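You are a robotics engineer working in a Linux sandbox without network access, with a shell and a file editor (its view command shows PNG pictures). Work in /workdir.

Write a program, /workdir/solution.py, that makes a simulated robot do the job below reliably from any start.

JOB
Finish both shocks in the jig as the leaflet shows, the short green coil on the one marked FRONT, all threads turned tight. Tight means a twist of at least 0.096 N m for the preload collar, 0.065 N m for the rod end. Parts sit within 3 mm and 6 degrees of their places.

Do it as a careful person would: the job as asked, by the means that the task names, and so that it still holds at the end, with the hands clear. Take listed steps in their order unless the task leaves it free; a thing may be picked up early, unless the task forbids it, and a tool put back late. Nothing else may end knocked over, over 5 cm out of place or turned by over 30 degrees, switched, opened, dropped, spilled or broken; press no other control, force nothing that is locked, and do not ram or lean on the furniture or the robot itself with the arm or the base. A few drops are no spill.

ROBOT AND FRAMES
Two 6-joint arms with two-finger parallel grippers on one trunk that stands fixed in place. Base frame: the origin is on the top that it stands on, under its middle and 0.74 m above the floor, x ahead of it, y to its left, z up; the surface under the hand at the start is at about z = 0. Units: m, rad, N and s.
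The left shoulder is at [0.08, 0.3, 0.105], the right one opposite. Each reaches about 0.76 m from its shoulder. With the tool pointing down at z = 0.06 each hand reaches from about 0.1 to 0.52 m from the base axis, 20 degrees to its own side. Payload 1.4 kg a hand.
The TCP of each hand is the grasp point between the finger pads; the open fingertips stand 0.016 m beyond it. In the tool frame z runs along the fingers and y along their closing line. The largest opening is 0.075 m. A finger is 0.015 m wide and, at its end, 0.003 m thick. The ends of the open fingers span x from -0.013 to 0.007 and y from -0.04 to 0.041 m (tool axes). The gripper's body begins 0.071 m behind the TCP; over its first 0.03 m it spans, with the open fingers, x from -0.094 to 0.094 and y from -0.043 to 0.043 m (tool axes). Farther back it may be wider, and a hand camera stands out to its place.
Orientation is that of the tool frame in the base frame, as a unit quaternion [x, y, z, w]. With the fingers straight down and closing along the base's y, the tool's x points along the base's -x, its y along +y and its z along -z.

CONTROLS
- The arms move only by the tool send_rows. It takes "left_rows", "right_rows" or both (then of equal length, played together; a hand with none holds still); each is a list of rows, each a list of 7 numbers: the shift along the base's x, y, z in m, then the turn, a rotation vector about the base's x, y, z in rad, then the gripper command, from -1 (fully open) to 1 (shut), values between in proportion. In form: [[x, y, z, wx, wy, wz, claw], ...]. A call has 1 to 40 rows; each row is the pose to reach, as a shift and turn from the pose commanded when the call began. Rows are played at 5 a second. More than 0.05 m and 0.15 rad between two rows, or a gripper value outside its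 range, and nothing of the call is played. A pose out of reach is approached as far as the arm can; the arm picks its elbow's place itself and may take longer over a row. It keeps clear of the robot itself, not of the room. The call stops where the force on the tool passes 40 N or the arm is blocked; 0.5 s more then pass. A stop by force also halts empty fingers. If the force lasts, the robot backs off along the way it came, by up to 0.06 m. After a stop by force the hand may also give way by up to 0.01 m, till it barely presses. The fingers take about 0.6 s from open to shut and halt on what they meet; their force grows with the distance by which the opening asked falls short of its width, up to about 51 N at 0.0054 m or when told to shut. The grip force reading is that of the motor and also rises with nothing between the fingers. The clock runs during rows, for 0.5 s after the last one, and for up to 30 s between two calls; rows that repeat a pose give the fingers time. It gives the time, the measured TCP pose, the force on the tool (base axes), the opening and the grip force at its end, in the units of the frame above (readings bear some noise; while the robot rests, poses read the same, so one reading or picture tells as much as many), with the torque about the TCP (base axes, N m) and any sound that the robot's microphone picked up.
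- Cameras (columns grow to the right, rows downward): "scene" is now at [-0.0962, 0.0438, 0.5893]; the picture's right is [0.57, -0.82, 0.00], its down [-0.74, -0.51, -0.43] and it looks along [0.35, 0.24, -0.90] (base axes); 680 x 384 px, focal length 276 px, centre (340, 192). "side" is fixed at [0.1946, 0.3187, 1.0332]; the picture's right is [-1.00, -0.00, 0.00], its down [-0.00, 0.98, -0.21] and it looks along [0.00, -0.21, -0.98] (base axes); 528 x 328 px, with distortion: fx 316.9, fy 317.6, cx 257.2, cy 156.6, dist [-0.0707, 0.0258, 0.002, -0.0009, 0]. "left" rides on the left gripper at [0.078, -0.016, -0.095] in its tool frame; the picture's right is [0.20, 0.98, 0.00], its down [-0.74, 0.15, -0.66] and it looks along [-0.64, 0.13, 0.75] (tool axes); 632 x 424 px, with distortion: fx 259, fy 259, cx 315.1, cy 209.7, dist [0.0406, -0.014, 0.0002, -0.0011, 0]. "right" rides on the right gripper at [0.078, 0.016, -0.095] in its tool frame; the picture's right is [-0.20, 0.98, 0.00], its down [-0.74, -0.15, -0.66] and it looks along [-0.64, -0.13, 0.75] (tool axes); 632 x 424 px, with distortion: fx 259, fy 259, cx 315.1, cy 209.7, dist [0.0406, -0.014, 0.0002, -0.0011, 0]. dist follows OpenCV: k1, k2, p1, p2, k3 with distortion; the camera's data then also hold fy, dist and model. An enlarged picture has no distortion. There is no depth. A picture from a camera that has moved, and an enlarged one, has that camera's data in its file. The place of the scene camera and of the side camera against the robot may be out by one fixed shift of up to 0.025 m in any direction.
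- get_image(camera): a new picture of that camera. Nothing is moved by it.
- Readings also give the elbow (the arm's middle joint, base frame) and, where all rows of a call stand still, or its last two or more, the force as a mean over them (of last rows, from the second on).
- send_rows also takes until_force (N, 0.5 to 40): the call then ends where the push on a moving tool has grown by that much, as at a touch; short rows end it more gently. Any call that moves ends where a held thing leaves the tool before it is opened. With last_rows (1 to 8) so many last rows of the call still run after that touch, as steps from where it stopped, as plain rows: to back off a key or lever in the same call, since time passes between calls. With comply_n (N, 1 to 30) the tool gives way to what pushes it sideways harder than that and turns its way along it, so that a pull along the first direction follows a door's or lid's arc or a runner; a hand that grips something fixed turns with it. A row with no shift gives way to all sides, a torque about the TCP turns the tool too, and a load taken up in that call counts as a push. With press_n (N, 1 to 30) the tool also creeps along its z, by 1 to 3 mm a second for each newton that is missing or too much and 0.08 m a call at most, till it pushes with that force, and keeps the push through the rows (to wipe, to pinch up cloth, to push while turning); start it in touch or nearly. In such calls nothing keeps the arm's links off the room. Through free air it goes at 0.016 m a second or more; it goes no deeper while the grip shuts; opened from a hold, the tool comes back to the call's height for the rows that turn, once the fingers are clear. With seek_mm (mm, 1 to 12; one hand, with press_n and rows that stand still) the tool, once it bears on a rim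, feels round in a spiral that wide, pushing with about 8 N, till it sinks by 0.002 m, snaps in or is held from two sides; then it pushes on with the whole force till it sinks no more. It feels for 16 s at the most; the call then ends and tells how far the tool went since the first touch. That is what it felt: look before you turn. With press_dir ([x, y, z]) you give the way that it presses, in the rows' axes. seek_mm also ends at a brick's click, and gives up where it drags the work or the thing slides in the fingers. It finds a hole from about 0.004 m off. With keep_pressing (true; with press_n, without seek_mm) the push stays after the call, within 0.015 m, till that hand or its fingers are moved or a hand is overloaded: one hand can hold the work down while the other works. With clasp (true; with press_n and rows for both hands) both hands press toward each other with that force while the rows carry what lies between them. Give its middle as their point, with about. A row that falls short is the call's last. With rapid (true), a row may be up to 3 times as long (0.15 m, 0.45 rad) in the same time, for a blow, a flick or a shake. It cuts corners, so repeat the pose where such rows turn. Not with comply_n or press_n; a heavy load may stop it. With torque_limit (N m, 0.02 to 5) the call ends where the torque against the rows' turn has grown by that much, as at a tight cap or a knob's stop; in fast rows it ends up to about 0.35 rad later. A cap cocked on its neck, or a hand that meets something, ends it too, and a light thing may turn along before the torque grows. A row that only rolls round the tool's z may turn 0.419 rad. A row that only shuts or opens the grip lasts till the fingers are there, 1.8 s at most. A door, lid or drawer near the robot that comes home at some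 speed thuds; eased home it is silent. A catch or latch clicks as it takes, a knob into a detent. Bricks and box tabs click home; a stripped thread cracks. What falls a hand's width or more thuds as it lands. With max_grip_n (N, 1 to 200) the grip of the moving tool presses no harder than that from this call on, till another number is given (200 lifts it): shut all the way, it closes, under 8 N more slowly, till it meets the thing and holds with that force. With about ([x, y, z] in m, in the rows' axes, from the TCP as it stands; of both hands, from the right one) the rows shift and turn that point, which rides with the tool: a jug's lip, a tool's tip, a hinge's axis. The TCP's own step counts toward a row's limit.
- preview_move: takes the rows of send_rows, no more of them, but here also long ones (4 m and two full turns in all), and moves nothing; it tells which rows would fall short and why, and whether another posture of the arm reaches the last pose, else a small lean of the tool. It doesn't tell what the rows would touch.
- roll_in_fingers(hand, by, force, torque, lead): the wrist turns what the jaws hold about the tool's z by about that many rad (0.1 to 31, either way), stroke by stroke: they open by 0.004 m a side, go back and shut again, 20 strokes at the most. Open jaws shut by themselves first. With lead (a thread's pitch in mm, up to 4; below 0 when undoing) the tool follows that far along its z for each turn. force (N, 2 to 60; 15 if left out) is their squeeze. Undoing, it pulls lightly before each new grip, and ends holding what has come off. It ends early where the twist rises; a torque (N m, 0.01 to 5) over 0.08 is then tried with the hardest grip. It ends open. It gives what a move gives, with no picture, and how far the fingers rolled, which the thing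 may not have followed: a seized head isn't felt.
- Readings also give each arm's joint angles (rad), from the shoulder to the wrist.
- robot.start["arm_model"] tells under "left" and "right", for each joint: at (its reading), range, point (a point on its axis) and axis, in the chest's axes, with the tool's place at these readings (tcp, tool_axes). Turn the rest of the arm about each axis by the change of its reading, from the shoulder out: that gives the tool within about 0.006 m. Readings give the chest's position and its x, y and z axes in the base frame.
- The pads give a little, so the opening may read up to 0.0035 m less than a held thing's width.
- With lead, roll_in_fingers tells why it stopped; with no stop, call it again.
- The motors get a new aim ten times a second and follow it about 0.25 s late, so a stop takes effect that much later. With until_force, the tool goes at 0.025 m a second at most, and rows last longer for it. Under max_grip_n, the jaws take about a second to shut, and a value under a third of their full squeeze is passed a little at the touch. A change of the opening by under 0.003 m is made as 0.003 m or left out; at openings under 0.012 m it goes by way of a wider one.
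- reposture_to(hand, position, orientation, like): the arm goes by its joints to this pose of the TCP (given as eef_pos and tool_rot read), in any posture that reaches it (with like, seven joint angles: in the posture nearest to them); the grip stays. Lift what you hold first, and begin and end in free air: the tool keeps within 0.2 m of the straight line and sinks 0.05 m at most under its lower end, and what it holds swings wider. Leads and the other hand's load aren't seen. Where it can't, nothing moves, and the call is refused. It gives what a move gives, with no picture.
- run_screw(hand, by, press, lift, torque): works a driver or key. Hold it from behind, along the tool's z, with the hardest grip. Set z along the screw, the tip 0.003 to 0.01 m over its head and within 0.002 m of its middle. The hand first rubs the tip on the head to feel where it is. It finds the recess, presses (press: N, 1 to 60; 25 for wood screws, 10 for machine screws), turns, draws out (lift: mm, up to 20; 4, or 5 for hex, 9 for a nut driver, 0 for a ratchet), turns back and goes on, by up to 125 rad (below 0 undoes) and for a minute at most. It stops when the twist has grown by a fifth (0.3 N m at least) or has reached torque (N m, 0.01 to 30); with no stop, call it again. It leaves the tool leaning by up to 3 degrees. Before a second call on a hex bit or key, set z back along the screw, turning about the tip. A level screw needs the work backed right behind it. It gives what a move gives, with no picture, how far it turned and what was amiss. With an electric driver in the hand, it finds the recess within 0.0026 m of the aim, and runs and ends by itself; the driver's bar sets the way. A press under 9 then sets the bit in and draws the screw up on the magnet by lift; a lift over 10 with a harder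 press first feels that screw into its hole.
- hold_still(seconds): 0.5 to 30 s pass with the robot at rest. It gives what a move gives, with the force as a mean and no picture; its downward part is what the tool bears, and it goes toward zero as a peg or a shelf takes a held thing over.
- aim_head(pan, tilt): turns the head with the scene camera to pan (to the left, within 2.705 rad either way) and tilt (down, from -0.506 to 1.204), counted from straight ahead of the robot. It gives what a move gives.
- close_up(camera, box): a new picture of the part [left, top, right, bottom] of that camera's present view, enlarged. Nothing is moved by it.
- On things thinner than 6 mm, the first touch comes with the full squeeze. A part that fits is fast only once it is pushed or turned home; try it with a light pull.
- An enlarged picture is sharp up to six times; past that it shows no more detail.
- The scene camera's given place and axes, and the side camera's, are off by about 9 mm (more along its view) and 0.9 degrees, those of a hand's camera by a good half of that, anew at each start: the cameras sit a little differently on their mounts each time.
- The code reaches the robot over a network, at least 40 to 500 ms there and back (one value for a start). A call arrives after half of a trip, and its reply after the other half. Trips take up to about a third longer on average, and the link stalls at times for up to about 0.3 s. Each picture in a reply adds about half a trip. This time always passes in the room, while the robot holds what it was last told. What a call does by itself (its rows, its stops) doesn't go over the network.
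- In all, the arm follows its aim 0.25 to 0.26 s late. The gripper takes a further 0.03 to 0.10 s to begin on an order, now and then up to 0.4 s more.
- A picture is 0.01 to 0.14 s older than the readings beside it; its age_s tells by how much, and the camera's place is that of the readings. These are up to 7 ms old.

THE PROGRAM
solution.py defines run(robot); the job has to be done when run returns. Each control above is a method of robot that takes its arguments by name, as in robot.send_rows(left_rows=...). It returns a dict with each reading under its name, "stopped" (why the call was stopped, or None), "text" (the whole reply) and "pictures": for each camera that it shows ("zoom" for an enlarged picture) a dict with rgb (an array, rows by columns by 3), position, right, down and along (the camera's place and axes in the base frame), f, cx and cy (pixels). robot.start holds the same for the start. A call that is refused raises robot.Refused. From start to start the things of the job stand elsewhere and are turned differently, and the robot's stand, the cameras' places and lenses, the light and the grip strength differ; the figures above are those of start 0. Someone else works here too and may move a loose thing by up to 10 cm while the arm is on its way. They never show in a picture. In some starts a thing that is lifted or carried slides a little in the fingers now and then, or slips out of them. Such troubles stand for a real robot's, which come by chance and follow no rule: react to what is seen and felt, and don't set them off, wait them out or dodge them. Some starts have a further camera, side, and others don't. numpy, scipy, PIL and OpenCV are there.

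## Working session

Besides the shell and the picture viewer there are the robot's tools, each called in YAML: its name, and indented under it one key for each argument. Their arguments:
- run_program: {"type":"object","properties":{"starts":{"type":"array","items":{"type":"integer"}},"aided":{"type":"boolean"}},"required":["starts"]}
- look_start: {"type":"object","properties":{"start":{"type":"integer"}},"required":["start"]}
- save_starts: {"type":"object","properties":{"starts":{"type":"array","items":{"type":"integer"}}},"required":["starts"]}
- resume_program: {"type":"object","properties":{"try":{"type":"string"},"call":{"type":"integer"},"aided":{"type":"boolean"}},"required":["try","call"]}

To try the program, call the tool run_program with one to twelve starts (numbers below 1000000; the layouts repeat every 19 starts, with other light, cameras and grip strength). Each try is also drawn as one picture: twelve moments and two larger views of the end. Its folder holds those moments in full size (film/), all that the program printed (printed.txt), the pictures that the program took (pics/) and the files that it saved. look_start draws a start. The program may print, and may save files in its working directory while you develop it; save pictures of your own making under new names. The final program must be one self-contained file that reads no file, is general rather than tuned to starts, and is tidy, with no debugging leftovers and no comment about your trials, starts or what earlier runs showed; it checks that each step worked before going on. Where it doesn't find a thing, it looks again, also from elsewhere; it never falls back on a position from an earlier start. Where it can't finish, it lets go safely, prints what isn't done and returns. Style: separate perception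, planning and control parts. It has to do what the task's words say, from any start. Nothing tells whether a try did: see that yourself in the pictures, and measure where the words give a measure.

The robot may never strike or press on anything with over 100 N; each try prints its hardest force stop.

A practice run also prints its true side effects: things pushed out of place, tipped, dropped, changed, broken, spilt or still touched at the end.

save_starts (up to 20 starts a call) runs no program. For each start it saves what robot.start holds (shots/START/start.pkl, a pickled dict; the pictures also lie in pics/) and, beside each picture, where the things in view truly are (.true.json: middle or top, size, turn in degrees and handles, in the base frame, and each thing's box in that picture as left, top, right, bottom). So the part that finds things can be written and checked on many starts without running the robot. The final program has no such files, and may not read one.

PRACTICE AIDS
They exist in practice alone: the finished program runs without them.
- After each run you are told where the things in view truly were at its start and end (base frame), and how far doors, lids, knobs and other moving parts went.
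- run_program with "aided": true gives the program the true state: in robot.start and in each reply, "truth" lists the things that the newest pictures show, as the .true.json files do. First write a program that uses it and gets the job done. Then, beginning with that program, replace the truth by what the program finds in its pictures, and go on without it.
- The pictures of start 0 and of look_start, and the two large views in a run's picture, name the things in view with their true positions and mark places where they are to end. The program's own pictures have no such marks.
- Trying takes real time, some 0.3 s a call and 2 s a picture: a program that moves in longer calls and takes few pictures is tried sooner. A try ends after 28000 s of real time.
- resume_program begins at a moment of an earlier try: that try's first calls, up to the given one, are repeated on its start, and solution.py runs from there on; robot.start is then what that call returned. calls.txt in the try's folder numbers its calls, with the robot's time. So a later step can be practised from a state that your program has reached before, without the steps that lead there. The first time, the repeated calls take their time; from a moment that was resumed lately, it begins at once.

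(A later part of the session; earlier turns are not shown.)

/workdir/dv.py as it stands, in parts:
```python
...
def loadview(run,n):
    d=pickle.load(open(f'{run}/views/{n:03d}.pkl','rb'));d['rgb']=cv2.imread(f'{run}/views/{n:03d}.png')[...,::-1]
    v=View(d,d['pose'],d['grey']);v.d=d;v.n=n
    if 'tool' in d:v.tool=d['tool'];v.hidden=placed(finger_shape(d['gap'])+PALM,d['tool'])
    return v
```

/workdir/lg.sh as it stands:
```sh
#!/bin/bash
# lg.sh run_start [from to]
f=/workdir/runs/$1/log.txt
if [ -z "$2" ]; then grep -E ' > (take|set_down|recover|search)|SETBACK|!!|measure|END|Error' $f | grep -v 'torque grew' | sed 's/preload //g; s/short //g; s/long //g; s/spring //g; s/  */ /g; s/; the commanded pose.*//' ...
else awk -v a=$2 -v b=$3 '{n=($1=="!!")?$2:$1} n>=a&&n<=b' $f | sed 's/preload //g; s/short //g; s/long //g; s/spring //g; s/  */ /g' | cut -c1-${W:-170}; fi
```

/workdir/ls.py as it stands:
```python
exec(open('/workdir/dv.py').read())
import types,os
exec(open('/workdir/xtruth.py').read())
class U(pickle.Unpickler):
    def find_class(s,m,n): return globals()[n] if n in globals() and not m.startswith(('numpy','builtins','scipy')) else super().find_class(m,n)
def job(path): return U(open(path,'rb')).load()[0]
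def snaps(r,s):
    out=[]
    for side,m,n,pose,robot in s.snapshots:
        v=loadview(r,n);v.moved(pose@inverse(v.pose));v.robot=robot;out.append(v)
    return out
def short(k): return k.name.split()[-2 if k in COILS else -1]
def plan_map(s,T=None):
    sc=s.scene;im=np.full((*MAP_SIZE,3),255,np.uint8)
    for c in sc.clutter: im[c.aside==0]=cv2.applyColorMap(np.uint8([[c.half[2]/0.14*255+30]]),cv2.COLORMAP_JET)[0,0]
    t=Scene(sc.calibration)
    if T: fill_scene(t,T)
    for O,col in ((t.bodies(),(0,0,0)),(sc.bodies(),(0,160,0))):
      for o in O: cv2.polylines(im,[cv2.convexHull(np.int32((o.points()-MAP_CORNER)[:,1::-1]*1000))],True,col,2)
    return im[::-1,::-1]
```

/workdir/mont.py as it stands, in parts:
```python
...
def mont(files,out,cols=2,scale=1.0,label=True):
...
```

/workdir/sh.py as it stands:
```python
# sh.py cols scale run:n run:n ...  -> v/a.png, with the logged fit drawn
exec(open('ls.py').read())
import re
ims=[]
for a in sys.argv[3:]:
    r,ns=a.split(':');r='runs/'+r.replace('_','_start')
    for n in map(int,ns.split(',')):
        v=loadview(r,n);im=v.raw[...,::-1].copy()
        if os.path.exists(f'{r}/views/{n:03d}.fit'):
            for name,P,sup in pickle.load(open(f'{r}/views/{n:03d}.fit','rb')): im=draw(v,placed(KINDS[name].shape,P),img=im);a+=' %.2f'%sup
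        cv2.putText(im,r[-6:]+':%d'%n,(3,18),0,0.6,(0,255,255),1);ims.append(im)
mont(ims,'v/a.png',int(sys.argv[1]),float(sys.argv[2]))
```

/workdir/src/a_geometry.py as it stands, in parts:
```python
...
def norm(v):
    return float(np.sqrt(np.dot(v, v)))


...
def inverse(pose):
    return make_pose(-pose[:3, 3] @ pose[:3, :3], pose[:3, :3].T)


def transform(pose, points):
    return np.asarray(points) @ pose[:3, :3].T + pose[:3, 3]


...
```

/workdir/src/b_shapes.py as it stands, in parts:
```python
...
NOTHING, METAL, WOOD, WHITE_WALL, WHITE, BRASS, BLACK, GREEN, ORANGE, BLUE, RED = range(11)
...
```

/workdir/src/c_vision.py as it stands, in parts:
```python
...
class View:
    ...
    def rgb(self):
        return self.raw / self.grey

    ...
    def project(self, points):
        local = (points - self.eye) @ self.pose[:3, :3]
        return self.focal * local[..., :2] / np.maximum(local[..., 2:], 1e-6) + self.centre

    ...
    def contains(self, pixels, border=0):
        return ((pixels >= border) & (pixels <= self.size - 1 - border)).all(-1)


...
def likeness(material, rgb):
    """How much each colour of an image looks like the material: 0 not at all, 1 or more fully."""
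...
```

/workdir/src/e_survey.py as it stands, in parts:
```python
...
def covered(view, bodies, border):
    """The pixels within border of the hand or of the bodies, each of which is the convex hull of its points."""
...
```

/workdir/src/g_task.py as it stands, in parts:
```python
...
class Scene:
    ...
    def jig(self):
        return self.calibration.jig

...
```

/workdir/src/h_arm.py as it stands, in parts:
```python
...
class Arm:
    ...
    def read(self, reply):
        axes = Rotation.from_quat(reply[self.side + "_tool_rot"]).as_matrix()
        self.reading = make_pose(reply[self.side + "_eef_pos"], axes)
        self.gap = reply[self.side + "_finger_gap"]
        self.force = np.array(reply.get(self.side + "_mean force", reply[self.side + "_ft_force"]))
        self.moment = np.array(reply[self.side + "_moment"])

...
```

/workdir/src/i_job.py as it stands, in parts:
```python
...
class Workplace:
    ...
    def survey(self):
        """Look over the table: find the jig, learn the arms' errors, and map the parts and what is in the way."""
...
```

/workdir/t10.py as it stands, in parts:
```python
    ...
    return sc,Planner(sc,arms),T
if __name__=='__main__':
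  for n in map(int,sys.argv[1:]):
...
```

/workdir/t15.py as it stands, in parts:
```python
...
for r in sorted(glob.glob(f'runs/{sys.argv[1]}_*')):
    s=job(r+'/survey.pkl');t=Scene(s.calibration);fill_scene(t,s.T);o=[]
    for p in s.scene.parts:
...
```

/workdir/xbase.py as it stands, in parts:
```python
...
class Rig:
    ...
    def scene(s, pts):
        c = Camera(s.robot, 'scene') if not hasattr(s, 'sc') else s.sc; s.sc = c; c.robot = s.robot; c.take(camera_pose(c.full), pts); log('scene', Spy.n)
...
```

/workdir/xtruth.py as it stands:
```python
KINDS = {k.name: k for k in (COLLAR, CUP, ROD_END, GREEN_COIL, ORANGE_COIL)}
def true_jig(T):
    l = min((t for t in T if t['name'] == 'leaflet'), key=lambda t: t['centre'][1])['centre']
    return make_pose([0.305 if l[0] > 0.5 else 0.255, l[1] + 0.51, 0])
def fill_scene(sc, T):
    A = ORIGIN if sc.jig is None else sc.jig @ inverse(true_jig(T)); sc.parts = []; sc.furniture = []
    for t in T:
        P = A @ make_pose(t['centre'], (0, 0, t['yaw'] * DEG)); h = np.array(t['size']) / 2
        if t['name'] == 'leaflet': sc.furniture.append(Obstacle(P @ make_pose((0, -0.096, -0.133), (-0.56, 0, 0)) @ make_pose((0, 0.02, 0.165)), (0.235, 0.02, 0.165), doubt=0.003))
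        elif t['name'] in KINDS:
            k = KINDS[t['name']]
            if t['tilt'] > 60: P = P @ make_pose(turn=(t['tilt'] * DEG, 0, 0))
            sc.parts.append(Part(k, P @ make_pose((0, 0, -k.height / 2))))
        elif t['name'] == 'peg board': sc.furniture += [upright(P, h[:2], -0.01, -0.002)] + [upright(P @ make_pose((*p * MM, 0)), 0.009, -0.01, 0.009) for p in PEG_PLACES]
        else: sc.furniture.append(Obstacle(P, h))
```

run_program:
  starts: [38,40,41,44,45,46,47,51,53,56]
  aided: true

```text
start 38: the program ran to its end; ended at 1500 s after 722 calls; force stops 0; side effects: none; picture: runs/030_start38/film.png
truly, at the start (base frame, m): short green coil middle [0.362, -0.037, 0.042], turned -96.0 degrees; spring cup middle [0.166, 0.072, 0.006], turned 87.0 degrees; long orange coil middle [0.313, 0.446, 0.042], turned 141.0 degrees; spring cup middle [0.191, 0.021, 0.006], turned -13.0 degrees; preload collar middle [0.163, -0.058, 0.005], turned -114.0 degrees; rod end middle [0.06, -0.124, 0.006], turned -133.0 degrees; preload collar middle [0.371, 0.381, 0.009], turned -68.0 degrees; rod end middle [0.399, 0.063, 0.006], turned -108.0 degrees; peg board middle [0.328, 0.315, 0.01], turned -81.0 degrees; stripped gear middle [0.309, -0.235, 0.02], turned -90.0 degrees; leaflet middle [0.529, -0.4, 0.133], turned -90.0 degrees; gear board middle [0.265, -0.235, 0.011], turned -90.0 degrees; leaflet middle [0.556, 0.183, 0.133], turned -85.0 degrees; new gear middle [0.221, -0.235, 0.02], turned -90.0 degrees; mug middle [0.57, 0.5, 0.048], turned 130.0 degrees; peg board middle [0.322, -0.06, 0.01], turned -96.0 degrees
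truly, at the end (base frame, m): short green coil middle [0.305, 0.152, 0.075], turned -105.0 degrees; spring cup middle [0.305, 0.068, 0.128], turned 7.0 degrees; long orange coil middle [0.305, 0.068, 0.083], turned 24.0 degrees; spring cup middle [0.305, 0.152, 0.112], turned 75.0 degrees; preload collar middle [0.305, 0.152, 0.036], turned 24.0 degrees; rod end middle [0.305, 0.152, 0.132], turned 50.0 degrees; preload collar middle [0.305, 0.068, 0.037], turned -151.0 degrees; rod end middle [0.305, 0.068, 0.148], turned -148.0 degrees; peg board middle [0.328, 0.315, 0.01], turned -81.0 degrees; new gear middle [0.221, -0.235, 0.02], turned -90.0 degrees; stripped gear middle [0.309, -0.235, 0.02], turned -90.0 degrees; gear board middle [0.265, -0.235, 0.011], turned -90.0 degrees; leaflet middle [0.529, -0.4, 0.133], turned -90.0 degrees; scrap tray middle [0.332, -0.57, 0.012], turned -90.0 degrees; leaflet middle [0.556, 0.183, 0.133], turned -85.0 degrees; clutch board middle [0.205, -0.605, 0.011], turned -90.0 degrees
FRONT preload collar: the preload collar is not where it was; trying again
REAR rod end: the rod end does not go on; trying again
Both shocks are finished.

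start 40: the program ran to its end; ended at 1523 s after 749 calls; force stops 0; side effects: none; picture: runs/030_start40/film.png
truly, at the start (base frame, m): short green coil middle [0.252, -0.039, 0.026], turned 162.0 degrees; spring cup middle [0.253, 0.159, 0.009], turned -144.0 degrees; long orange coil middle [0.26, 0.386, 0.042], turned -141.0 degrees; spring cup middle [0.052, 0.067, 0.006], turned 66.0 degrees; preload collar middle [0.33, -0.179, 0.005], turned 10.0 degrees; rod end middle [0.352, -0.17, 0.006], turned 3.0 degrees; preload collar middle [0.172, -0.008, 0.005], turned 87.0 degrees; rod end middle [0.334, -0.09, 0.006], turned 63.0 degrees; stripped gear middle [0.259, -0.285, 0.02], turned -90.0 degrees; leaflet middle [0.497, 0.076, 0.133], turned -84.0 degrees; peg board middle [0.235, 0.238, 0.01], turned -90.0 degrees; gear board middle [0.215, -0.285, 0.011], turned -90.0 degrees; peg board middle [0.22, -0.122, 0.01], turned -85.0 degrees; leaflet middle [0.483, -0.449, 0.133], turned -91.0 degrees; new gear middle [0.171, -0.285, 0.02], turned -90.0 degrees; mug middle [0.52, 0.45, 0.048], turned 130.0 degrees
truly, at the end (base frame, m): short green coil middle [0.255, 0.103, 0.075], turned -56.0 degrees; spring cup middle [0.255, 0.102, 0.112], turned -178.0 degrees; long orange coil middle [0.256, 0.018, 0.083], turned 103.0 degrees; spring cup middle [0.255, 0.018, 0.128], turned -66.0 degrees; preload collar middle [0.255, 0.018, 0.037], turned 28.0 degrees; rod end middle [0.255, 0.102, 0.132], turned 166.0 degrees; preload collar middle [0.255, 0.102, 0.036], turned 156.0 degrees; rod end middle [0.255, 0.018, 0.148], turned -150.0 degrees; stripped gear middle [0.259, -0.285, 0.02], turned -90.0 degrees; gear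 board middle [0.215, -0.285, 0.011], turned -90.0 degrees; new gear middle [0.171, -0.285, 0.02], turned -90.0 degrees; peg board middle [0.235, 0.238, 0.01], turned -90.0 degrees; leaflet middle [0.483, -0.449, 0.133], turned -91.0 degrees; peg board middle [0.22, -0.122, 0.01], turned -85.0 degrees; mug middle [0.52, 0.45, 0.048], turned 130.0 degrees; scrap tray middle [0.282, -0.62, 0.012], turned -90.0 degrees
REAR rod end: stopped in row 1 (left hand): the held thing left the tool; the commanded pose is now the measured one; trying again
Both shocks are finished.

start 41: the program ran to its end; ended at 1495 s after 670 calls; force stops 0; side effects: none; picture: runs/030_start41/film.png
truly, at the start (base frame, m): short green coil middle [0.381, -0.086, 0.013], turned -162.0 degrees; spring cup middle [0.355, 0.053, 0.006], turned 141.0 degrees; long orange coil middle [0.346, 0.117, 0.013], turned 149.0 degrees; spring cup middle [0.108, -0.102, 0.006], turned -45.0 degrees; preload collar middle [0.167, -0.064, 0.005], turned -82.0 degrees; rod end middle [0.187, 0.015, 0.006], turned -177.0 degrees; preload collar middle [0.319, -0.058, 0.005], turned 124.0 degrees; rod end middle [0.134, 0.116, 0.006], turned 46.0 degrees; mug middle [0.52, 0.4, 0.048], turned 130.0 degrees; stripped gear middle [0.259, -0.335, 0.02], turned -90.0 degrees; peg board middle [0.235, -0.168, 0.01], turned -90.0 degrees; peg board middle [0.235, 0.188, 0.01], turned -90.0 degrees; gear board middle [0.215, -0.335, 0.011], turned -90.0 degrees; new gear middle [0.171, -0.335, 0.02], turned -90.0 degrees; leaflet middle [0.514, 0.028, 0.133], turned -86.0 degrees; leaflet middle [0.479, -0.5, 0.133], turned -90.0 degrees
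truly, at the end (base frame, m): short green coil middle [0.255, 0.052, 0.075], turned 122.0 degrees; spring cup middle [0.255, 0.052, 0.112], turned 138.0 degrees; long orange coil middle [0.255, -0.031, 0.083], turned 41.0 degrees; spring cup middle [0.255, -0.032, 0.128], turned 45.0 degrees; preload collar middle [0.255, -0.032, 0.037], turned -22.0 degrees; rod end middle [0.255, 0.052, 0.132], turned -89.0 degrees; preload collar middle [0.255, 0.052, 0.036], turned -176.0 degrees; rod end middle [0.255, -0.032, 0.148], turned 50.0 degrees; stripped gear middle [0.259, -0.335, 0.02], turned -90.0 degrees; gear board middle [0.215, -0.335, 0.011], turned -90.0 degrees; new gear middle [0.171, -0.335, 0.02], turned -90.0 degrees; peg board middle [0.235, 0.188, 0.01], turned -90.0 degrees; peg board middle [0.235, -0.168, 0.01], turned -90.0 degrees; leaflet middle [0.479, -0.5, 0.133], turned -90.0 degrees; mug middle [0.52, 0.4, 0.048], turned 130.0 degrees; leaflet middle [0.514, 0.028, 0.133], turned -86.0 degrees
REAR preload collar: there is no way to take the preload collar; trying again
REAR spring cup: the spring cup is not where it was; trying again
Both shocks are finished.

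start 44: the program ran to its end; ended at 1169 s after 630 calls; force stops 0; side effects: none; picture: runs/030_start44/film.png
truly, at the start (base frame, m): short green coil middle [0.23, -0.138, 0.042], turned -79.0 degrees; spring cup middle [0.349, -0.126, 0.006], turned 154.0 degrees; long orange coil middle [0.307, 0.175, 0.05], turned -117.0 degrees; spring cup middle [0.313, 0.301, 0.006], turned -99.0 degrees; preload collar middle [0.252, 0.009, 0.005], turned 72.0 degrees; rod end middle [0.344, -0.01, 0.006], turned 35.0 degrees; preload collar middle [0.177, 0.214, 0.005], turned -10.0 degrees; rod end middle [0.366, 0.235, 0.006], turned 89.0 degrees; stripped gear middle [0.309, -0.335, 0.02], turned -90.0 degrees; gear board middle [0.265, -0.335, 0.011], turned -90.0 degrees; peg board middle [0.285, 0.188, 0.01], turned -90.0 degrees; new gear middle [0.221, -0.335, 0.02], turned -90.0 degrees; mug middle [0.57, 0.4, 0.048], turned 130.0 degrees; leaflet middle [0.529, -0.5, 0.133], turned -90.0 degrees; peg board middle [0.198, -0.172, 0.01], turned -79.0 degrees; leaflet middle [0.534, -0.008, 0.133], turned -87.0 degrees
truly, at the end (base frame, m): short green coil middle [0.305, 0.052, 0.075], turned -62.0 degrees; spring cup middle [0.349, -0.126, 0.006], turned 154.0 degrees; long orange coil middle [0.303, 0.165, 0.05], turned -161.0 degrees; spring cup middle [0.313, 0.301, 0.006], turned -99.0 degrees; preload collar middle [0.305, -0.032, 0.037], turned 83.0 degrees; rod end middle [0.344, -0.01, 0.006], turned 35.0 degrees; preload collar middle [0.305, 0.052, 0.037], turned -90.0 degrees; rod end middle [0.366, 0.235, 0.006], turned 89.0 degrees; stripped gear middle [0.309, -0.335, 0.02], turned -90.0 degrees; new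 gear middle [0.221, -0.335, 0.02], turned -90.0 degrees; gear board middle [0.265, -0.335, 0.011], turned -90.0 degrees; peg board middle [0.285, 0.188, 0.01], turned -90.0 degrees; peg board middle [0.198, -0.172, 0.01], turned -79.0 degrees; leaflet middle [0.529, -0.5, 0.133], turned -90.0 degrees; mug middle [0.57, 0.4, 0.048], turned 130.0 degrees; scrap tray middle [0.332, -0.67, 0.012], turned -90.0 degrees
REAR long orange coil: the long orange coil is not where it was; trying again
Stopped: no long orange coil was found.
Not done: REAR long orange coil, FRONT spring cup, REAR spring cup, FRONT rod end, REAR rod end.

start 45: the program ran to its end; ended at 878 s after 475 calls; force stops 0; side effects: none; picture: runs/030_start45/film.png
truly, at the start (base frame, m): short green coil middle [0.316, -0.135, 0.042], turned -99.0 degrees; spring cup middle [0.237, -0.136, 0.017], turned 179.0 degrees; long orange coil middle [0.223, 0.166, 0.05], turned -119.0 degrees; spring cup middle [0.153, -0.056, 0.006], turned 157.0 degrees; preload collar middle [0.143, -0.143, 0.005], turned 51.0 degrees; rod end middle [0.216, -0.27, 0.006], turned 16.0 degrees; preload collar middle [0.355, 0.149, 0.005], turned -34.0 degrees; rod end middle [0.281, 0.277, 0.006], turned 0.0 degrees; stripped gear middle [0.309, -0.335, 0.02], turned -90.0 degrees; gear board middle [0.265, -0.335, 0.011], turned -90.0 degrees; new gear middle [0.221, -0.335, 0.02], turned -90.0 degrees; mug middle [0.57, 0.4, 0.048], turned 130.0 degrees; peg board middle [0.274, -0.155, 0.01], turned -99.0 degrees; leaflet middle [0.529, -0.5, 0.133], turned -90.0 degrees; peg board middle [0.177, 0.161, 0.01], turned -119.0 degrees; leaflet middle [0.535, 0.02, 0.133], turned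 -100.0 degrees
truly, at the end (base frame, m): short green coil middle [0.305, 0.052, 0.075], turned -91.0 degrees; spring cup middle [0.237, -0.136, 0.017], turned 180.0 degrees; long orange coil middle [0.144, 0.141, 0.021], turned 148.0 degrees; spring cup middle [0.153, -0.056, 0.006], turned 157.0 degrees; preload collar middle [0.305, 0.052, 0.037], turned 133.0 degrees; rod end middle [0.216, -0.27, 0.006], turned 16.0 degrees; preload collar middle [0.305, -0.032, 0.037], turned -97.0 degrees; rod end middle [0.281, 0.277, 0.006], turned 0.0 degrees; stripped gear middle [0.309, -0.335, 0.02], turned -90.0 degrees; new gear middle [0.221, -0.335, 0.02], turned -90.0 degrees; gear board middle [0.265, -0.335, 0.011], turned -90.0 degrees; peg board middle [0.274, -0.155, 0.01], turned -99.0 degrees; peg board middle [0.177, 0.161, 0.01], turned -119.0 degrees; leaflet middle [0.529, -0.5, 0.133], turned -90.0 degrees; mug middle [0.57, 0.4, 0.048], turned 130.0 degrees; scrap tray middle [0.332, -0.67, 0.012], turned -90.0 degrees
Stopped: no long orange coil was found.
Not done: REAR long orange coil, FRONT spring cup, REAR spring cup, FRONT rod end, REAR rod end.

start 46: the program ran to its end; ended at 1452 s after 631 calls; force stops 0; side effects: none; picture: runs/030_start46/film.png
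truly, at the start (base frame, m): short green coil middle [0.409, 0.054, 0.034], turned -83.0 degrees; spring cup middle [0.097, -0.153, 0.006], turned -165.0 degrees; long orange coil middle [0.378, 0.425, 0.042], turned 145.0 degrees; spring cup middle [0.262, 0.082, 0.006], turned 157.0 degrees; preload collar middle [0.217, 0.143, 0.005], turned -93.0 degrees; rod end middle [0.111, -0.083, 0.006], turned 177.0 degrees; preload collar middle [0.183, 0.224, 0.005], turned -173.0 degrees; rod end middle [0.413, 0.133, 0.006], turned 160.0 degrees; stripped gear middle [0.309, -0.235, 0.02], turned -90.0 degrees; peg board middle [0.285, 0.288, 0.01], turned -90.0 degrees; leaflet middle [0.529, -0.4, 0.133], turned -90.0 degrees; gear board middle [0.265, -0.235, 0.011], turned -90.0 degrees; new gear middle [0.221, -0.235, 0.02], turned -90.0 degrees; leaflet middle [0.558, 0.107, 0.133], turned -95.0 degrees; mug middle [0.57, 0.5, 0.048], turned 130.0 degrees; peg board middle [0.285, -0.068, 0.01], turned -90.0 degrees
truly, at the end (base frame, m): short green coil middle [0.305, 0.152, 0.075], turned -29.0 degrees; spring cup middle [0.306, 0.068, 0.128], turned -109.0 degrees; long orange coil middle [0.305, 0.068, 0.083], turned 102.0 degrees; spring cup middle [0.305, 0.152, 0.112], turned -167.0 degrees; preload collar middle [0.305, 0.152, 0.036], turned -115.0 degrees; rod end middle [0.305, 0.068, 0.148], turned 64.0 degrees; preload collar middle [0.305, 0.068, 0.036], turned 135.0 degrees; rod end middle [0.305, 0.152, 0.132], turned -61.0 degrees; stripped gear middle [0.309, -0.235, 0.02], turned -90.0 degrees; peg board middle [0.285, 0.288, 0.01], turned -90.0 degrees; new gear middle [0.221, -0.235, 0.02], turned -90.0 degrees; gear board middle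 [0.265, -0.235, 0.011], turned -90.0 degrees; leaflet middle [0.529, -0.4, 0.133], turned -90.0 degrees; scrap tray middle [0.332, -0.57, 0.012], turned -90.0 degrees; peg board middle [0.285, -0.068, 0.01], turned -90.0 degrees; clutch board middle [0.205, -0.605, 0.011], turned -90.0 degrees
FRONT spring cup: the spring cup is not where it was; trying again
Both shocks are finished.

start 47: the program ran to its end; ended at 1778 s after 773 calls; force stops 0; side effects: none; picture: runs/030_start47/film.png
truly, at the start (base frame, m): short green coil middle [0.344, -0.115, 0.034], turned -143.0 degrees; spring cup middle [0.384, -0.248, 0.006], turned -101.0 degrees; long orange coil middle [0.385, 0.171, 0.05], turned 52.0 degrees; spring cup middle [0.194, 0.102, 0.006], turned -91.0 degrees; preload collar middle [0.222, -0.093, 0.005], turned 98.0 degrees; rod end middle [0.081, -0.132, 0.006], turned -5.0 degrees; preload collar middle [0.225, 0.012, 0.005], turned 130.0 degrees; rod end middle [0.265, -0.04, 0.006], turned 24.0 degrees; stripped gear middle [0.309, -0.385, 0.02], turned -90.0 degrees; peg board middle [0.332, 0.185, 0.01], turned -115.0 degrees; peg board middle [0.285, -0.218, 0.01], turned -90.0 degrees; gear board middle [0.265, -0.385, 0.011], turned -90.0 degrees; mug middle [0.57, 0.35, 0.048], turned 130.0 degrees; new gear middle [0.221, -0.385, 0.02], turned -90.0 degrees; leaflet middle [0.529, -0.55, 0.133], turned -90.0 degrees; leaflet middle [0.549, 0.007, 0.133], turned -89.0 degrees
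truly, at the end (base frame, m): short green coil middle [0.305, 0.002, 0.075], turned -101.0 degrees; spring cup middle [0.305, -0.082, 0.128], turned -64.0 degrees; long orange coil middle [0.305, -0.082, 0.083], turned 37.0 degrees; spring cup middle [0.305, 0.002, 0.112], turned -179.0 degrees; preload collar middle [0.305, 0.002, 0.036], turned 166.0 degrees; rod end middle [0.305, 0.002, 0.132], turned 9.0 degrees; preload collar middle [0.305, -0.082, 0.036], turned 128.0 degrees; rod end middle [0.305, -0.082, 0.148], turned 140.0 degrees; stripped gear middle [0.309, -0.385, 0.02], turned -90.0 degrees; new gear middle [0.221, -0.385, 0.02], turned -90.0 degrees; gear board middle [0.265, -0.385, 0.011], turned -90.0 degrees; peg board middle [0.285, -0.218, 0.01], turned -90.0 degrees; peg board middle [0.332, 0.185, 0.01], turned -114.0 degrees; mug middle [0.57, 0.35, 0.048], turned 130.0 degrees; leaflet middle [0.529, -0.55, 0.133], turned -90.0 degrees; leaflet middle [0.549, 0.007, 0.133], turned -89.0 degrees
Both shocks are finished.

start 51: the program ran to its end; ended at 594 s after 299 calls; force stops 0; side effects: none; picture: runs/030_start51/film.png
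truly, at the start (base frame, m): short green coil middle [0.247, -0.088, 0.034], turned 3.0 degrees; spring cup middle [0.137, -0.14, 0.006], turned -113.0 degrees; long orange coil middle [0.424, 0.158, 0.013], turned 163.0 degrees; spring cup middle [0.174, -0.086, 0.006], turned 118.0 degrees; preload collar middle [0.391, -0.204, 0.005], turned -172.0 degrees; rod end middle [0.369, -0.012, 0.006], turned -29.0 degrees; preload collar middle [0.48, 0.175, 0.005], turned -8.0 degrees; rod end middle [0.141, 0.175, 0.006], turned -30.0 degrees; peg board middle [0.285, -0.268, 0.01], turned -90.0 degrees; mug middle [0.57, 0.3, 0.048], turned 130.0 degrees; stripped gear middle [0.309, -0.435, 0.02], turned -90.0 degrees; gear board middle [0.265, -0.435, 0.011], turned -90.0 degrees; peg board middle [0.295, 0.079, 0.01], turned -100.0 degrees; leaflet middle [0.556, -0.072, 0.133], turned -87.0 degrees; leaflet middle [0.529, -0.6, 0.133], turned -90.0 degrees
truly, at the end (base frame, m): short green coil middle [0.247, -0.088, 0.034], turned 3.0 degrees; spring cup middle [0.137, -0.14, 0.006], turned -113.0 degrees; long orange coil middle [0.424, 0.158, 0.013], turned 163.0 degrees; spring cup middle [0.174, -0.086, 0.006], turned 118.0 degrees; preload collar middle [0.305, -0.048, 0.037], turned 118.0 degrees; rod end middle [0.369, -0.012, 0.006], turned -29.0 degrees; preload collar middle [0.48, 0.175, 0.005], turned -8.0 degrees; rod end middle [0.141, 0.175, 0.006], turned -30.0 degrees; peg board middle [0.285, -0.268, 0.01], turned -90.0 degrees; stripped gear middle [0.309, -0.435, 0.02], turned -90.0 degrees; gear board middle [0.265, -0.435, 0.011], turned -90.0 degrees; peg board middle [0.295, 0.079, 0.01], turned -100.0 degrees; mug middle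 [0.57, 0.3, 0.048], turned 130.0 degrees; leaflet middle [0.556, -0.072, 0.133], turned -87.0 degrees; leaflet middle [0.529, -0.6, 0.133], turned -90.0 degrees
Stopped: no preload collar was found.
Not done: REAR preload collar, FRONT short green coil, REAR long orange coil, FRONT spring cup, REAR spring cup, FRONT rod end, REAR rod end.

start 53: the program ran to its end; ended at 1434 s after 696 calls; force stops 0; side effects: none; picture: runs/030_start53/film.png
truly, at the start (base frame, m): short green coil middle [0.343, -0.208, 0.013], turned -116.0 degrees; spring cup middle [0.153, -0.253, 0.006], turned -130.0 degrees; long orange coil middle [0.351, 0.2, 0.042], turned 129.0 degrees; spring cup middle [0.215, -0.102, 0.006], turned -132.0 degrees; preload collar middle [0.225, -0.224, 0.009], turned -49.0 degrees; rod end middle [0.396, -0.359, 0.006], turned -57.0 degrees; preload collar middle [0.186, 0.236, 0.005], turned -81.0 degrees; rod end middle [0.224, 0.109, 0.014], turned -170.0 degrees; peg board middle [0.286, -0.281, 0.01], turned -87.0 degrees; stripped gear middle [0.309, -0.435, 0.02], turned -90.0 degrees; gear board middle [0.265, -0.435, 0.011], turned -90.0 degrees; new gear middle [0.221, -0.435, 0.02], turned -90.0 degrees; mug middle [0.57, 0.3, 0.048], turned 130.0 degrees; leaflet middle [0.472, -0.102, 0.133], turned -88.0 degrees; peg board middle [0.27, 0.102, 0.01], turned -96.0 degrees; leaflet middle [0.529, -0.6, 0.133], turned -90.0 degrees
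truly, at the end (base frame, m): short green coil middle [0.305, -0.048, 0.075], turned -116.0 degrees; spring cup middle [0.305, -0.132, 0.128], turned 180.0 degrees; long orange coil middle [0.305, -0.132, 0.083], turned 42.0 degrees; spring cup middle [0.305, -0.048, 0.112], turned -135.0 degrees; preload collar middle [0.305, -0.132, 0.037], turned -157.0 degrees; rod end middle [0.305, -0.048, 0.132], turned 17.0 degrees; preload collar middle [0.305, -0.048, 0.036], turned -141.0 degrees; rod end middle [0.224, 0.109, 0.014], turned -170.0 degrees; peg board middle [0.286, -0.281, 0.01], turned -87.0 degrees; stripped gear middle [0.309, -0.435, 0.02], turned -90.0 degrees; new gear middle [0.221, -0.435, 0.02], turned -90.0 degrees; gear board middle [0.265, -0.435, 0.011], turned -90.0 degrees; peg board middle [0.27, 0.102, 0.01], turned -96.0 degrees; leaflet middle [0.472, -0.102, 0.133], turned -88.0 degrees; mug middle [0.57, 0.3, 0.048], turned 130.0 degrees; leaflet middle [0.529, -0.6, 0.133], turned -90.0 degrees
REAR spring cup: out of reach; trying again
Stopped: no rod end was found.
Not done: REAR rod end.

start 56: the program ran to its end; ended at 1660 s after 744 calls; force stops 0; side effects: none; picture: runs/030_start56/film.png
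truly, at the start (base frame, m): short green coil middle [0.339, -0.098, 0.034], turned -150.0 degrees; spring cup middle [0.403, -0.079, 0.006], turned 77.0 degrees; long orange coil middle [0.389, 0.047, 0.042], turned -144.0 degrees; spring cup middle [0.261, 0.036, 0.006], turned 136.0 degrees; preload collar middle [0.401, -0.159, 0.005], turned 178.0 degrees; rod end middle [0.13, -0.196, 0.006], turned 103.0 degrees; preload collar middle [0.463, 0.282, 0.005], turned 43.0 degrees; rod end middle [0.205, -0.042, 0.006], turned 17.0 degrees; stripped gear middle [0.309, -0.335, 0.02], turned -90.0 degrees; gear board middle [0.265, -0.335, 0.011], turned -90.0 degrees; peg board middle [0.285, 0.188, 0.01], turned -90.0 degrees; peg board middle [0.285, -0.168, 0.01], turned -90.0 degrees; new gear middle [0.221, -0.335, 0.02], turned -90.0 degrees; mug middle [0.57, 0.4, 0.048], turned 130.0 degrees; leaflet middle [0.529, -0.5, 0.133], turned -90.0 degrees; leaflet middle [0.554, 0.001, 0.133], turned -90.0 degrees
truly, at the end (base frame, m): short green coil middle [0.306, 0.052, 0.075], turned 37.0 degrees; spring cup middle [0.305, 0.052, 0.112], turned 136.0 degrees; long orange coil middle [0.305, -0.033, 0.083], turned -154.0 degrees; spring cup middle [0.305, -0.032, 0.128], turned 133.0 degrees; preload collar middle [0.305, -0.032, 0.036], turned 136.0 degrees; rod end middle [0.305, 0.052, 0.132], turned 100.0 degrees; preload collar middle [0.305, 0.052, 0.037], turned 13.0 degrees; rod end middle [0.305, -0.032, 0.148], turned 143.0 degrees; stripped gear middle [0.309, -0.335, 0.02], turned -90.0 degrees; new gear middle [0.221, -0.335, 0.02], turned -90.0 degrees; gear board middle [0.265, -0.335, 0.011], turned -90.0 degrees; peg board middle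 [0.285, 0.188, 0.01], turned -90.0 degrees; peg board middle [0.285, -0.168, 0.01], turned -90.0 degrees; leaflet middle [0.529, -0.5, 0.133], turned -90.0 degrees; mug middle [0.57, 0.4, 0.048], turned 130.0 degrees; scrap tray middle [0.332, -0.67, 0.012], turned -90.0 degrees
FRONT preload collar: the preload collar is not where it was; trying again
REAR rod end: stopped in row 2 (right hand): the held thing left the tool; the commanded pose is now the measured one; trying again
REAR rod end: stopped in row 1 (right hand): the held thing left the tool; the commanded pose is now the measured one; trying again
Both shocks are finished.
```

```bash
cd /workdir
cat > t19.py <<'E'
# t19.py run kindword x y z : crops of wide views showing that true point
exec(open('ls.py').read())
def crops(r,p,lo=0,hi=9999,k=6,half=.06):
    r='runs/'+r.replace('_','_start');s=job(r+'/survey.pkl');p=transform(s.scene.jig@inverse(true_jig(s.T)),p);out=[]
    for f in sorted(glob.glob(r+'/views/*.png')):
        n=int(f[-7:-4])
        if not lo<=n<=hi: continue
        v=loadview(r,n);u=v.project(p)
        if v.focal<300 and v.contains(u,15) and norm(p-v.eye)<.45 and not covered(v,[],3)[int(u[1]),int(u[0])]:
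            h=half*v.focal/norm(p-v.eye);im=cv2.resize(cv2.getRectSubPix(v.raw[...,::-1].copy(),(int(2*h),)*2,tuple(map(float,u))),(220,220),interpolation=cv2.INTER_CUBIC)
            cv2.putText(im,'%d d%.2f'%(n,norm(p-v.eye)),(3,14),0,.45,(0,255,255));out.append((norm(p-v.eye),im))
    print(r,len(out));out=[i for d,i in sorted(out,key=lambda a:a[0])[:k]]
    return out+[np.zeros((220,220,3),np.uint8)]*(k-len(out))
if __name__=='__main__':
    mont(crops('030_44',[.303,.165,.05],500)+crops('030_45',[.144,.141,.021],380)+crops('030_51',[.48,.175,.005])+crops('030_53',[.224,.109,.014],half=.04),'v/a.png',6,1)
E
python3 t19.py; ./lg.sh 030_start44; ./lg.sh 030_start45; grep -h "fit_part long" runs/030_start4[45]/log.txt | cut -c1-110; grep -h "fit_part preload" runs/030_start51/log.txt | cut -c1-110 | awk '$1>200 || $1<120';  grep -h "fit_part rod" runs/030_start53/log.txt | cut -c1-110 | awk '$1>620 || $1<120'
```

```text
runs/030_start44 13
runs/030_start45 4
runs/030_start51 7
runs/030_start53 17
68 > search [0.32 0.01 0. ] 0.3000 22 t=72
 137 > take Pick(right collar<[196. 209.6 2.7] z[-0. 0. 1.]> 4.22 th40 w39 True) t=199
 279 measure collar FRONT -> 0.0006
 279 > take Pick(right collar<[265.4 5.8 1.9] z[-0. 0. 1.]> 4.15 th40 w39 True) t=470
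 399 measure collar REAR -> -0.0009
 399 > take Pick(left green coil<[ 245.5 -144.3 0.2] z[ 0.01 -0.01 1. ]> 4.25 th29 w35 True) t=711
 434 measure green coil FRONT -> -0.0030
 434 > search [0.32 0.01 0. ] 0.4000 30 t=770
 511 > take Pick(right orange coil<[362.5 75.1 10. ] z[-0.36 0.68 0.64]> 3.85 th70 w35 True) t=926
 516 SETBACK in take: the orange coil is not where it was
 516 > recover t=940
 517 > search [0.35 0.1 0.04] 0.1200 8 t=942
 541 > search [0.32 0.01 0. ] 0.4000 30 t=991
END cpu 50.037267693
67 > search [0.3 0.02 0. ] 0.3000 22 t=71
 136 > take Pick(left collar<[ 144.3 -144.5 1.4] z[ 0.01 -0.01 1. ]> 4.28 th29 w39 True) t=191
 243 measure collar FRONT -> 0.0008
 243 > take Pick(right collar<[348.3 155.5 -0.2] z[-0.01 0. 1. ]> 4.15 th29 w39 True) t=423
 356 measure collar REAR -> 0.0004
 356 > take Pick(left green coil<[ 325.4 -130.8 1.3] z[ 0.04 -0.01 1. ]> 4.29 th29 w35 True) t=654
 389 measure green coil FRONT -> -0.0007
 389 > search [0.3 0.02 0. ] 0.4000 30 t=713
END cpu 37.590266779
 74 fit_part long orange coil -> Fit(0.03,9,<[ 250.7 -202.3    9.7] z[-0.4   0.45  0.8 ]>)
 85 fit_part long orange coil -> Fit(0.27,95,<[364.6 169.1  10.7] z[-0.78  0.23  0.59]>)
 127 fit_part long orange coil -> Fit(0.09,31,<[334.9 201.4   9.2] z[-0.35 -0.43  0.83]>)
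  445 fit_part long orange coil -> Fit(0.00,1,<[ 334.5 -320.5   11.8] z[-0.91 -0.    0.42]>)
  446 fit_part long orange coil -> Fit(0.02,7,<[ 246.4 -340.3   11.5] z[0.86 0.35 0.37]>)
  461 fit_part long orange coil -> Fit(0.16,48,<[345.8 196.3  11.1] z[-0.84 -0.53  0.13]>)
  466 fit_part long orange coil -> Fit(0.08,18,<[ 185.7 -185.3   12.8] z[0.3  0.8  0.52]>)
  470 fit_part long orange coil -> Fit(0.03,10,<[ 242.5 -154.7   -0. ] z[ 0.01 -0.01  1.  ]>)
  490 fit_part long orange coil -> Fit(0.02,7,<[ 307.7 -313.9   11.2] z[-0.11 -0.73  0.67]>)
  503 fit_part long orange coil -> Fit(0.19,66,<[284.4 129.3  11.2] z[0.62 0.71 0.33]>)
  511 fit_part long orange coil -> Fit(0.21,48,<[320.7 156.2   9.1] z[-0.37  0.71  0.59]>)
  511 fit_part long orange coil -> Fit(0.60,125,<[362.5  75.1   5.9] z[-0.36  0.68  0.64]>)
  516 fit_part long orange coil -> Fit(0.32,103,<[349.   86.9  13. ] z[-0.33  0.73  0.6 ]>)
  533 fit_part long orange coil -> Fit(0.01,4,<[262.6 197.4  13.4] z[ 0.08 -0.85  0.51]>)
  533 fit_part long orange coil -> Fit(0.24,60,<[371.4 183.5  19.6] z[-0.46 -0.48  0.75]>)
  533 fit_part long orange coil -> Fit(0.57,115,<[374.8 219.3   8.4] z[-0.49 -0.53  0.69]>)
  541 fit_part long orange coil -> Fit(0.29,103,<[319.1 168.3  -0. ] z[-0.04  0.05  1.  ]>)
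  547 fit_part long orange coil -> Fit(0.08,26,<[311.9 132.5  15.1] z[-0.88  0.44  0.15]>)
  550 fit_part long orange coil -> Fit(0.14,38,<[232.3 163.   12.2] z[ 0.95 -0.25 -0.18]>)
  550 fit_part long orange coil -> Fit(0.01,3,<[294.5 236.8  12. ] z[-0.74 -0.51  0.45]>)
  551 fit_part long orange coil -> Fit(0.13,31,<[227.7 160.7  13.7] z[ 0.97 -0.19 -0.12]>)
  551 fit_part long orange coil -> Fit(0.01,3,<[296.3 215.5  12.3] z[-0.88 -0.03  0.48]>)
  554 fit_part long orange coil -> Fit(0.09,24,<[360.7 169.8  11.4] z[-0.99 -0.1   0.11]>)
  570 fit_part long orange coil -> Fit(0.08,27,<[ 312.2 -345.3   14. ] z[-0.06  0.85  0.52]>)
  570 fit_part long orange coil -> Fit(0.14,49,<[ 313.8 -355.7    5.5] z[-0.12  0.79  0.6 ]>)
  573 fit_part long orange coil -> Fit(0.34,117,<[329.8  90.5  11.5] z[-0.09  0.79  0.61]>)
  592 fit_part long orange coil -> Fit(0.28,100,<[319.1 128.6   7.8] z[0.19 0.77 0.61]>)
  610 fit_part long orange coil -> Fit(0.39,91,<[379.1 117.4  10.8] z[-0.71  0.55  0.43]>)
  622 fit_part long orange coil -> Fit(0.21,43,<[269.6 171.   15.8] z[ 0.95 -0.28  0.17]>)
 83 fit_part long orange coil -> Fit(0.36,85,<[201.3 153.3  14.5] z[0.56 0.63 0.54]>)
 87 fit_part long orange coil -> Fit(0.50,160,<[215.4 188.5  15. ] z[-0.01 -1.   -0.04]>)
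 91 fit_part long orange coil -> Fit(0.02,8,<[ 310.3 -330.3   11.5] z[0.12 0.78 0.62]>)
 126 fit_part long orange coil -> Fit(0.41,143,<[226.9 251.7  20.3] z[-0.04 -0.78  0.62]>)
  392 fit_part long orange coil -> Fit(0.19,60,<[244.2 189.2  12.2] z[-0.89 -0.46  0.  ]>)
  408 fit_part long orange coil -> Fit(0.01,2,<[ 264.7 -358.3   10.9] z[0.57 0.58 0.58]>)
  408 fit_part long orange coil -> Fit(0.01,3,<[ 310.8 -330.    -0.2] z[ 0.04 -0.    1.  ]>)
  411 fit_part long orange coil -> Fit(0.28,99,<[156.1 219.8   7. ] z[ 0.71 -0.33  0.62]>)
  422 fit_part long orange coil -> Fit(0.02,6,<[ 307.5 -324.9    1.4] z[-0.25  0.07  0.97]>)
  423 fit_part long orange coil -> Fit(0.01,2,<[ 326.7 -297.4   10.6] z[-0.61 -0.56  0.55]>)
  433 fit_part long orange coil -> Fit(0.37,85,<[195.6 133.8  12.9] z[-0.5  -0.84  0.24]>)
  437 fit_part long orange coil -> Fit(0.00,1,<[ 338.5 -352.    10.8] z[-0.63  0.45  0.63]>)
  437 fit_part long orange coil -> Fit(0.00,1,<[ 325.3 -277.9   10.7] z[-0.26 -0.71  0.66]>)
  451 fit_part long orange coil -> Fit(0.00,1,<[245.7 -97.6  -0.2] z[0.   0.01 1.  ]>)
  452 fit_part long orange coil -> Fit(0.03,12,<[ 278.4 -299.    12.5] z[0.25 0.8  0.55]>)
 83 fit_part preload collar -> Fit(0.92,144,<[ 374.5 -213.1   -1.2] z[ 0.01 -0.01  1.  ]>)
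  218 fit_part preload collar -> Fit(0.91,96,<[294.5 -53.1  32.2] z[ 0.02 -0.    1.  ]>)
 78 fit_part rod end -> Fit(0.78,70,<[ 400.  -345.5    8.6] z[-0.84 -0.52 -0.14]>)
 99 fit_part rod end -> Fit(0.83,83,<[ 397.8 -355.5    8.3] z[-0.85 -0.52 -0.1 ]>)
  623 fit_part rod end -> Fit(0.87,94,<[300.2 -49.9 119. ] z[0.02 0.01 1.  ]>)
```

View /workdir/v/a.png

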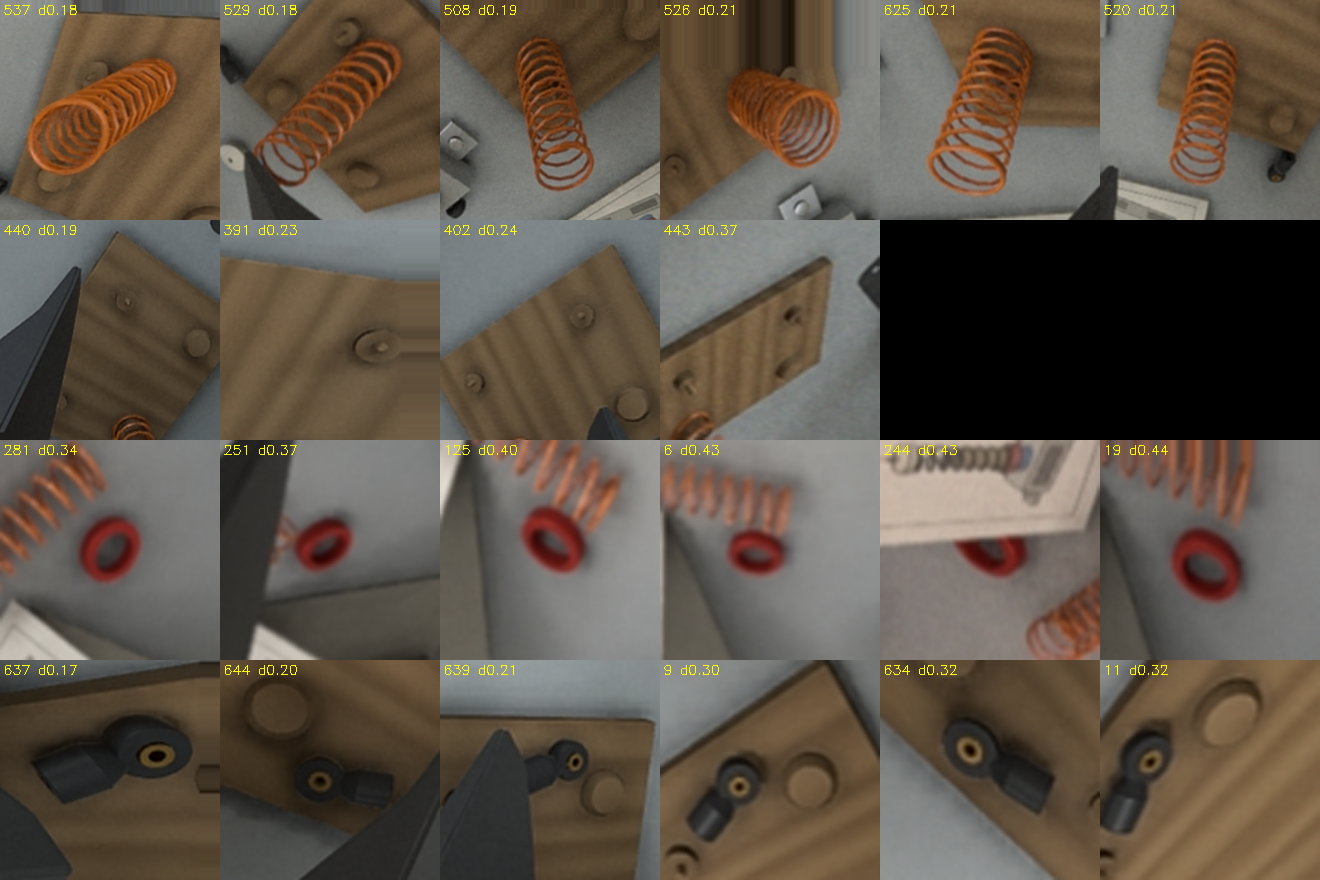

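```bash
cd /workdir; cat > t18.py <<'E'
exec(open('ls.py').read())
ims=[]
for r,n,m in (('44',537,ORANGE),('44',520,ORANGE),('44',541,ORANGE),('45',87,ORANGE),('51',281,RED),('53',637,BRASS)):
    v=loadview('runs/030_start'+r,n);print(r,n,v.d['side'],v.grey)
    ims+=[np.clip(v.rgb[...,::-1]*140,0,255).astype(np.uint8),cv2.applyColorMap(np.uint8(likeness(m,v.rgb).clip(0,1)*255),cv2.COLORMAP_JET)]
mont(ims,'v/a.png',4,.55)
E
python3 t18.py
```

```text
44 537 left [113. 113. 104.]
44 520 left [113. 113. 104.]
44 541 left [113. 113. 104.]
45 87 left [107. 113. 114.]
51 281 left [147. 145. 139.]
53 637 right [152. 156. 155.]
```

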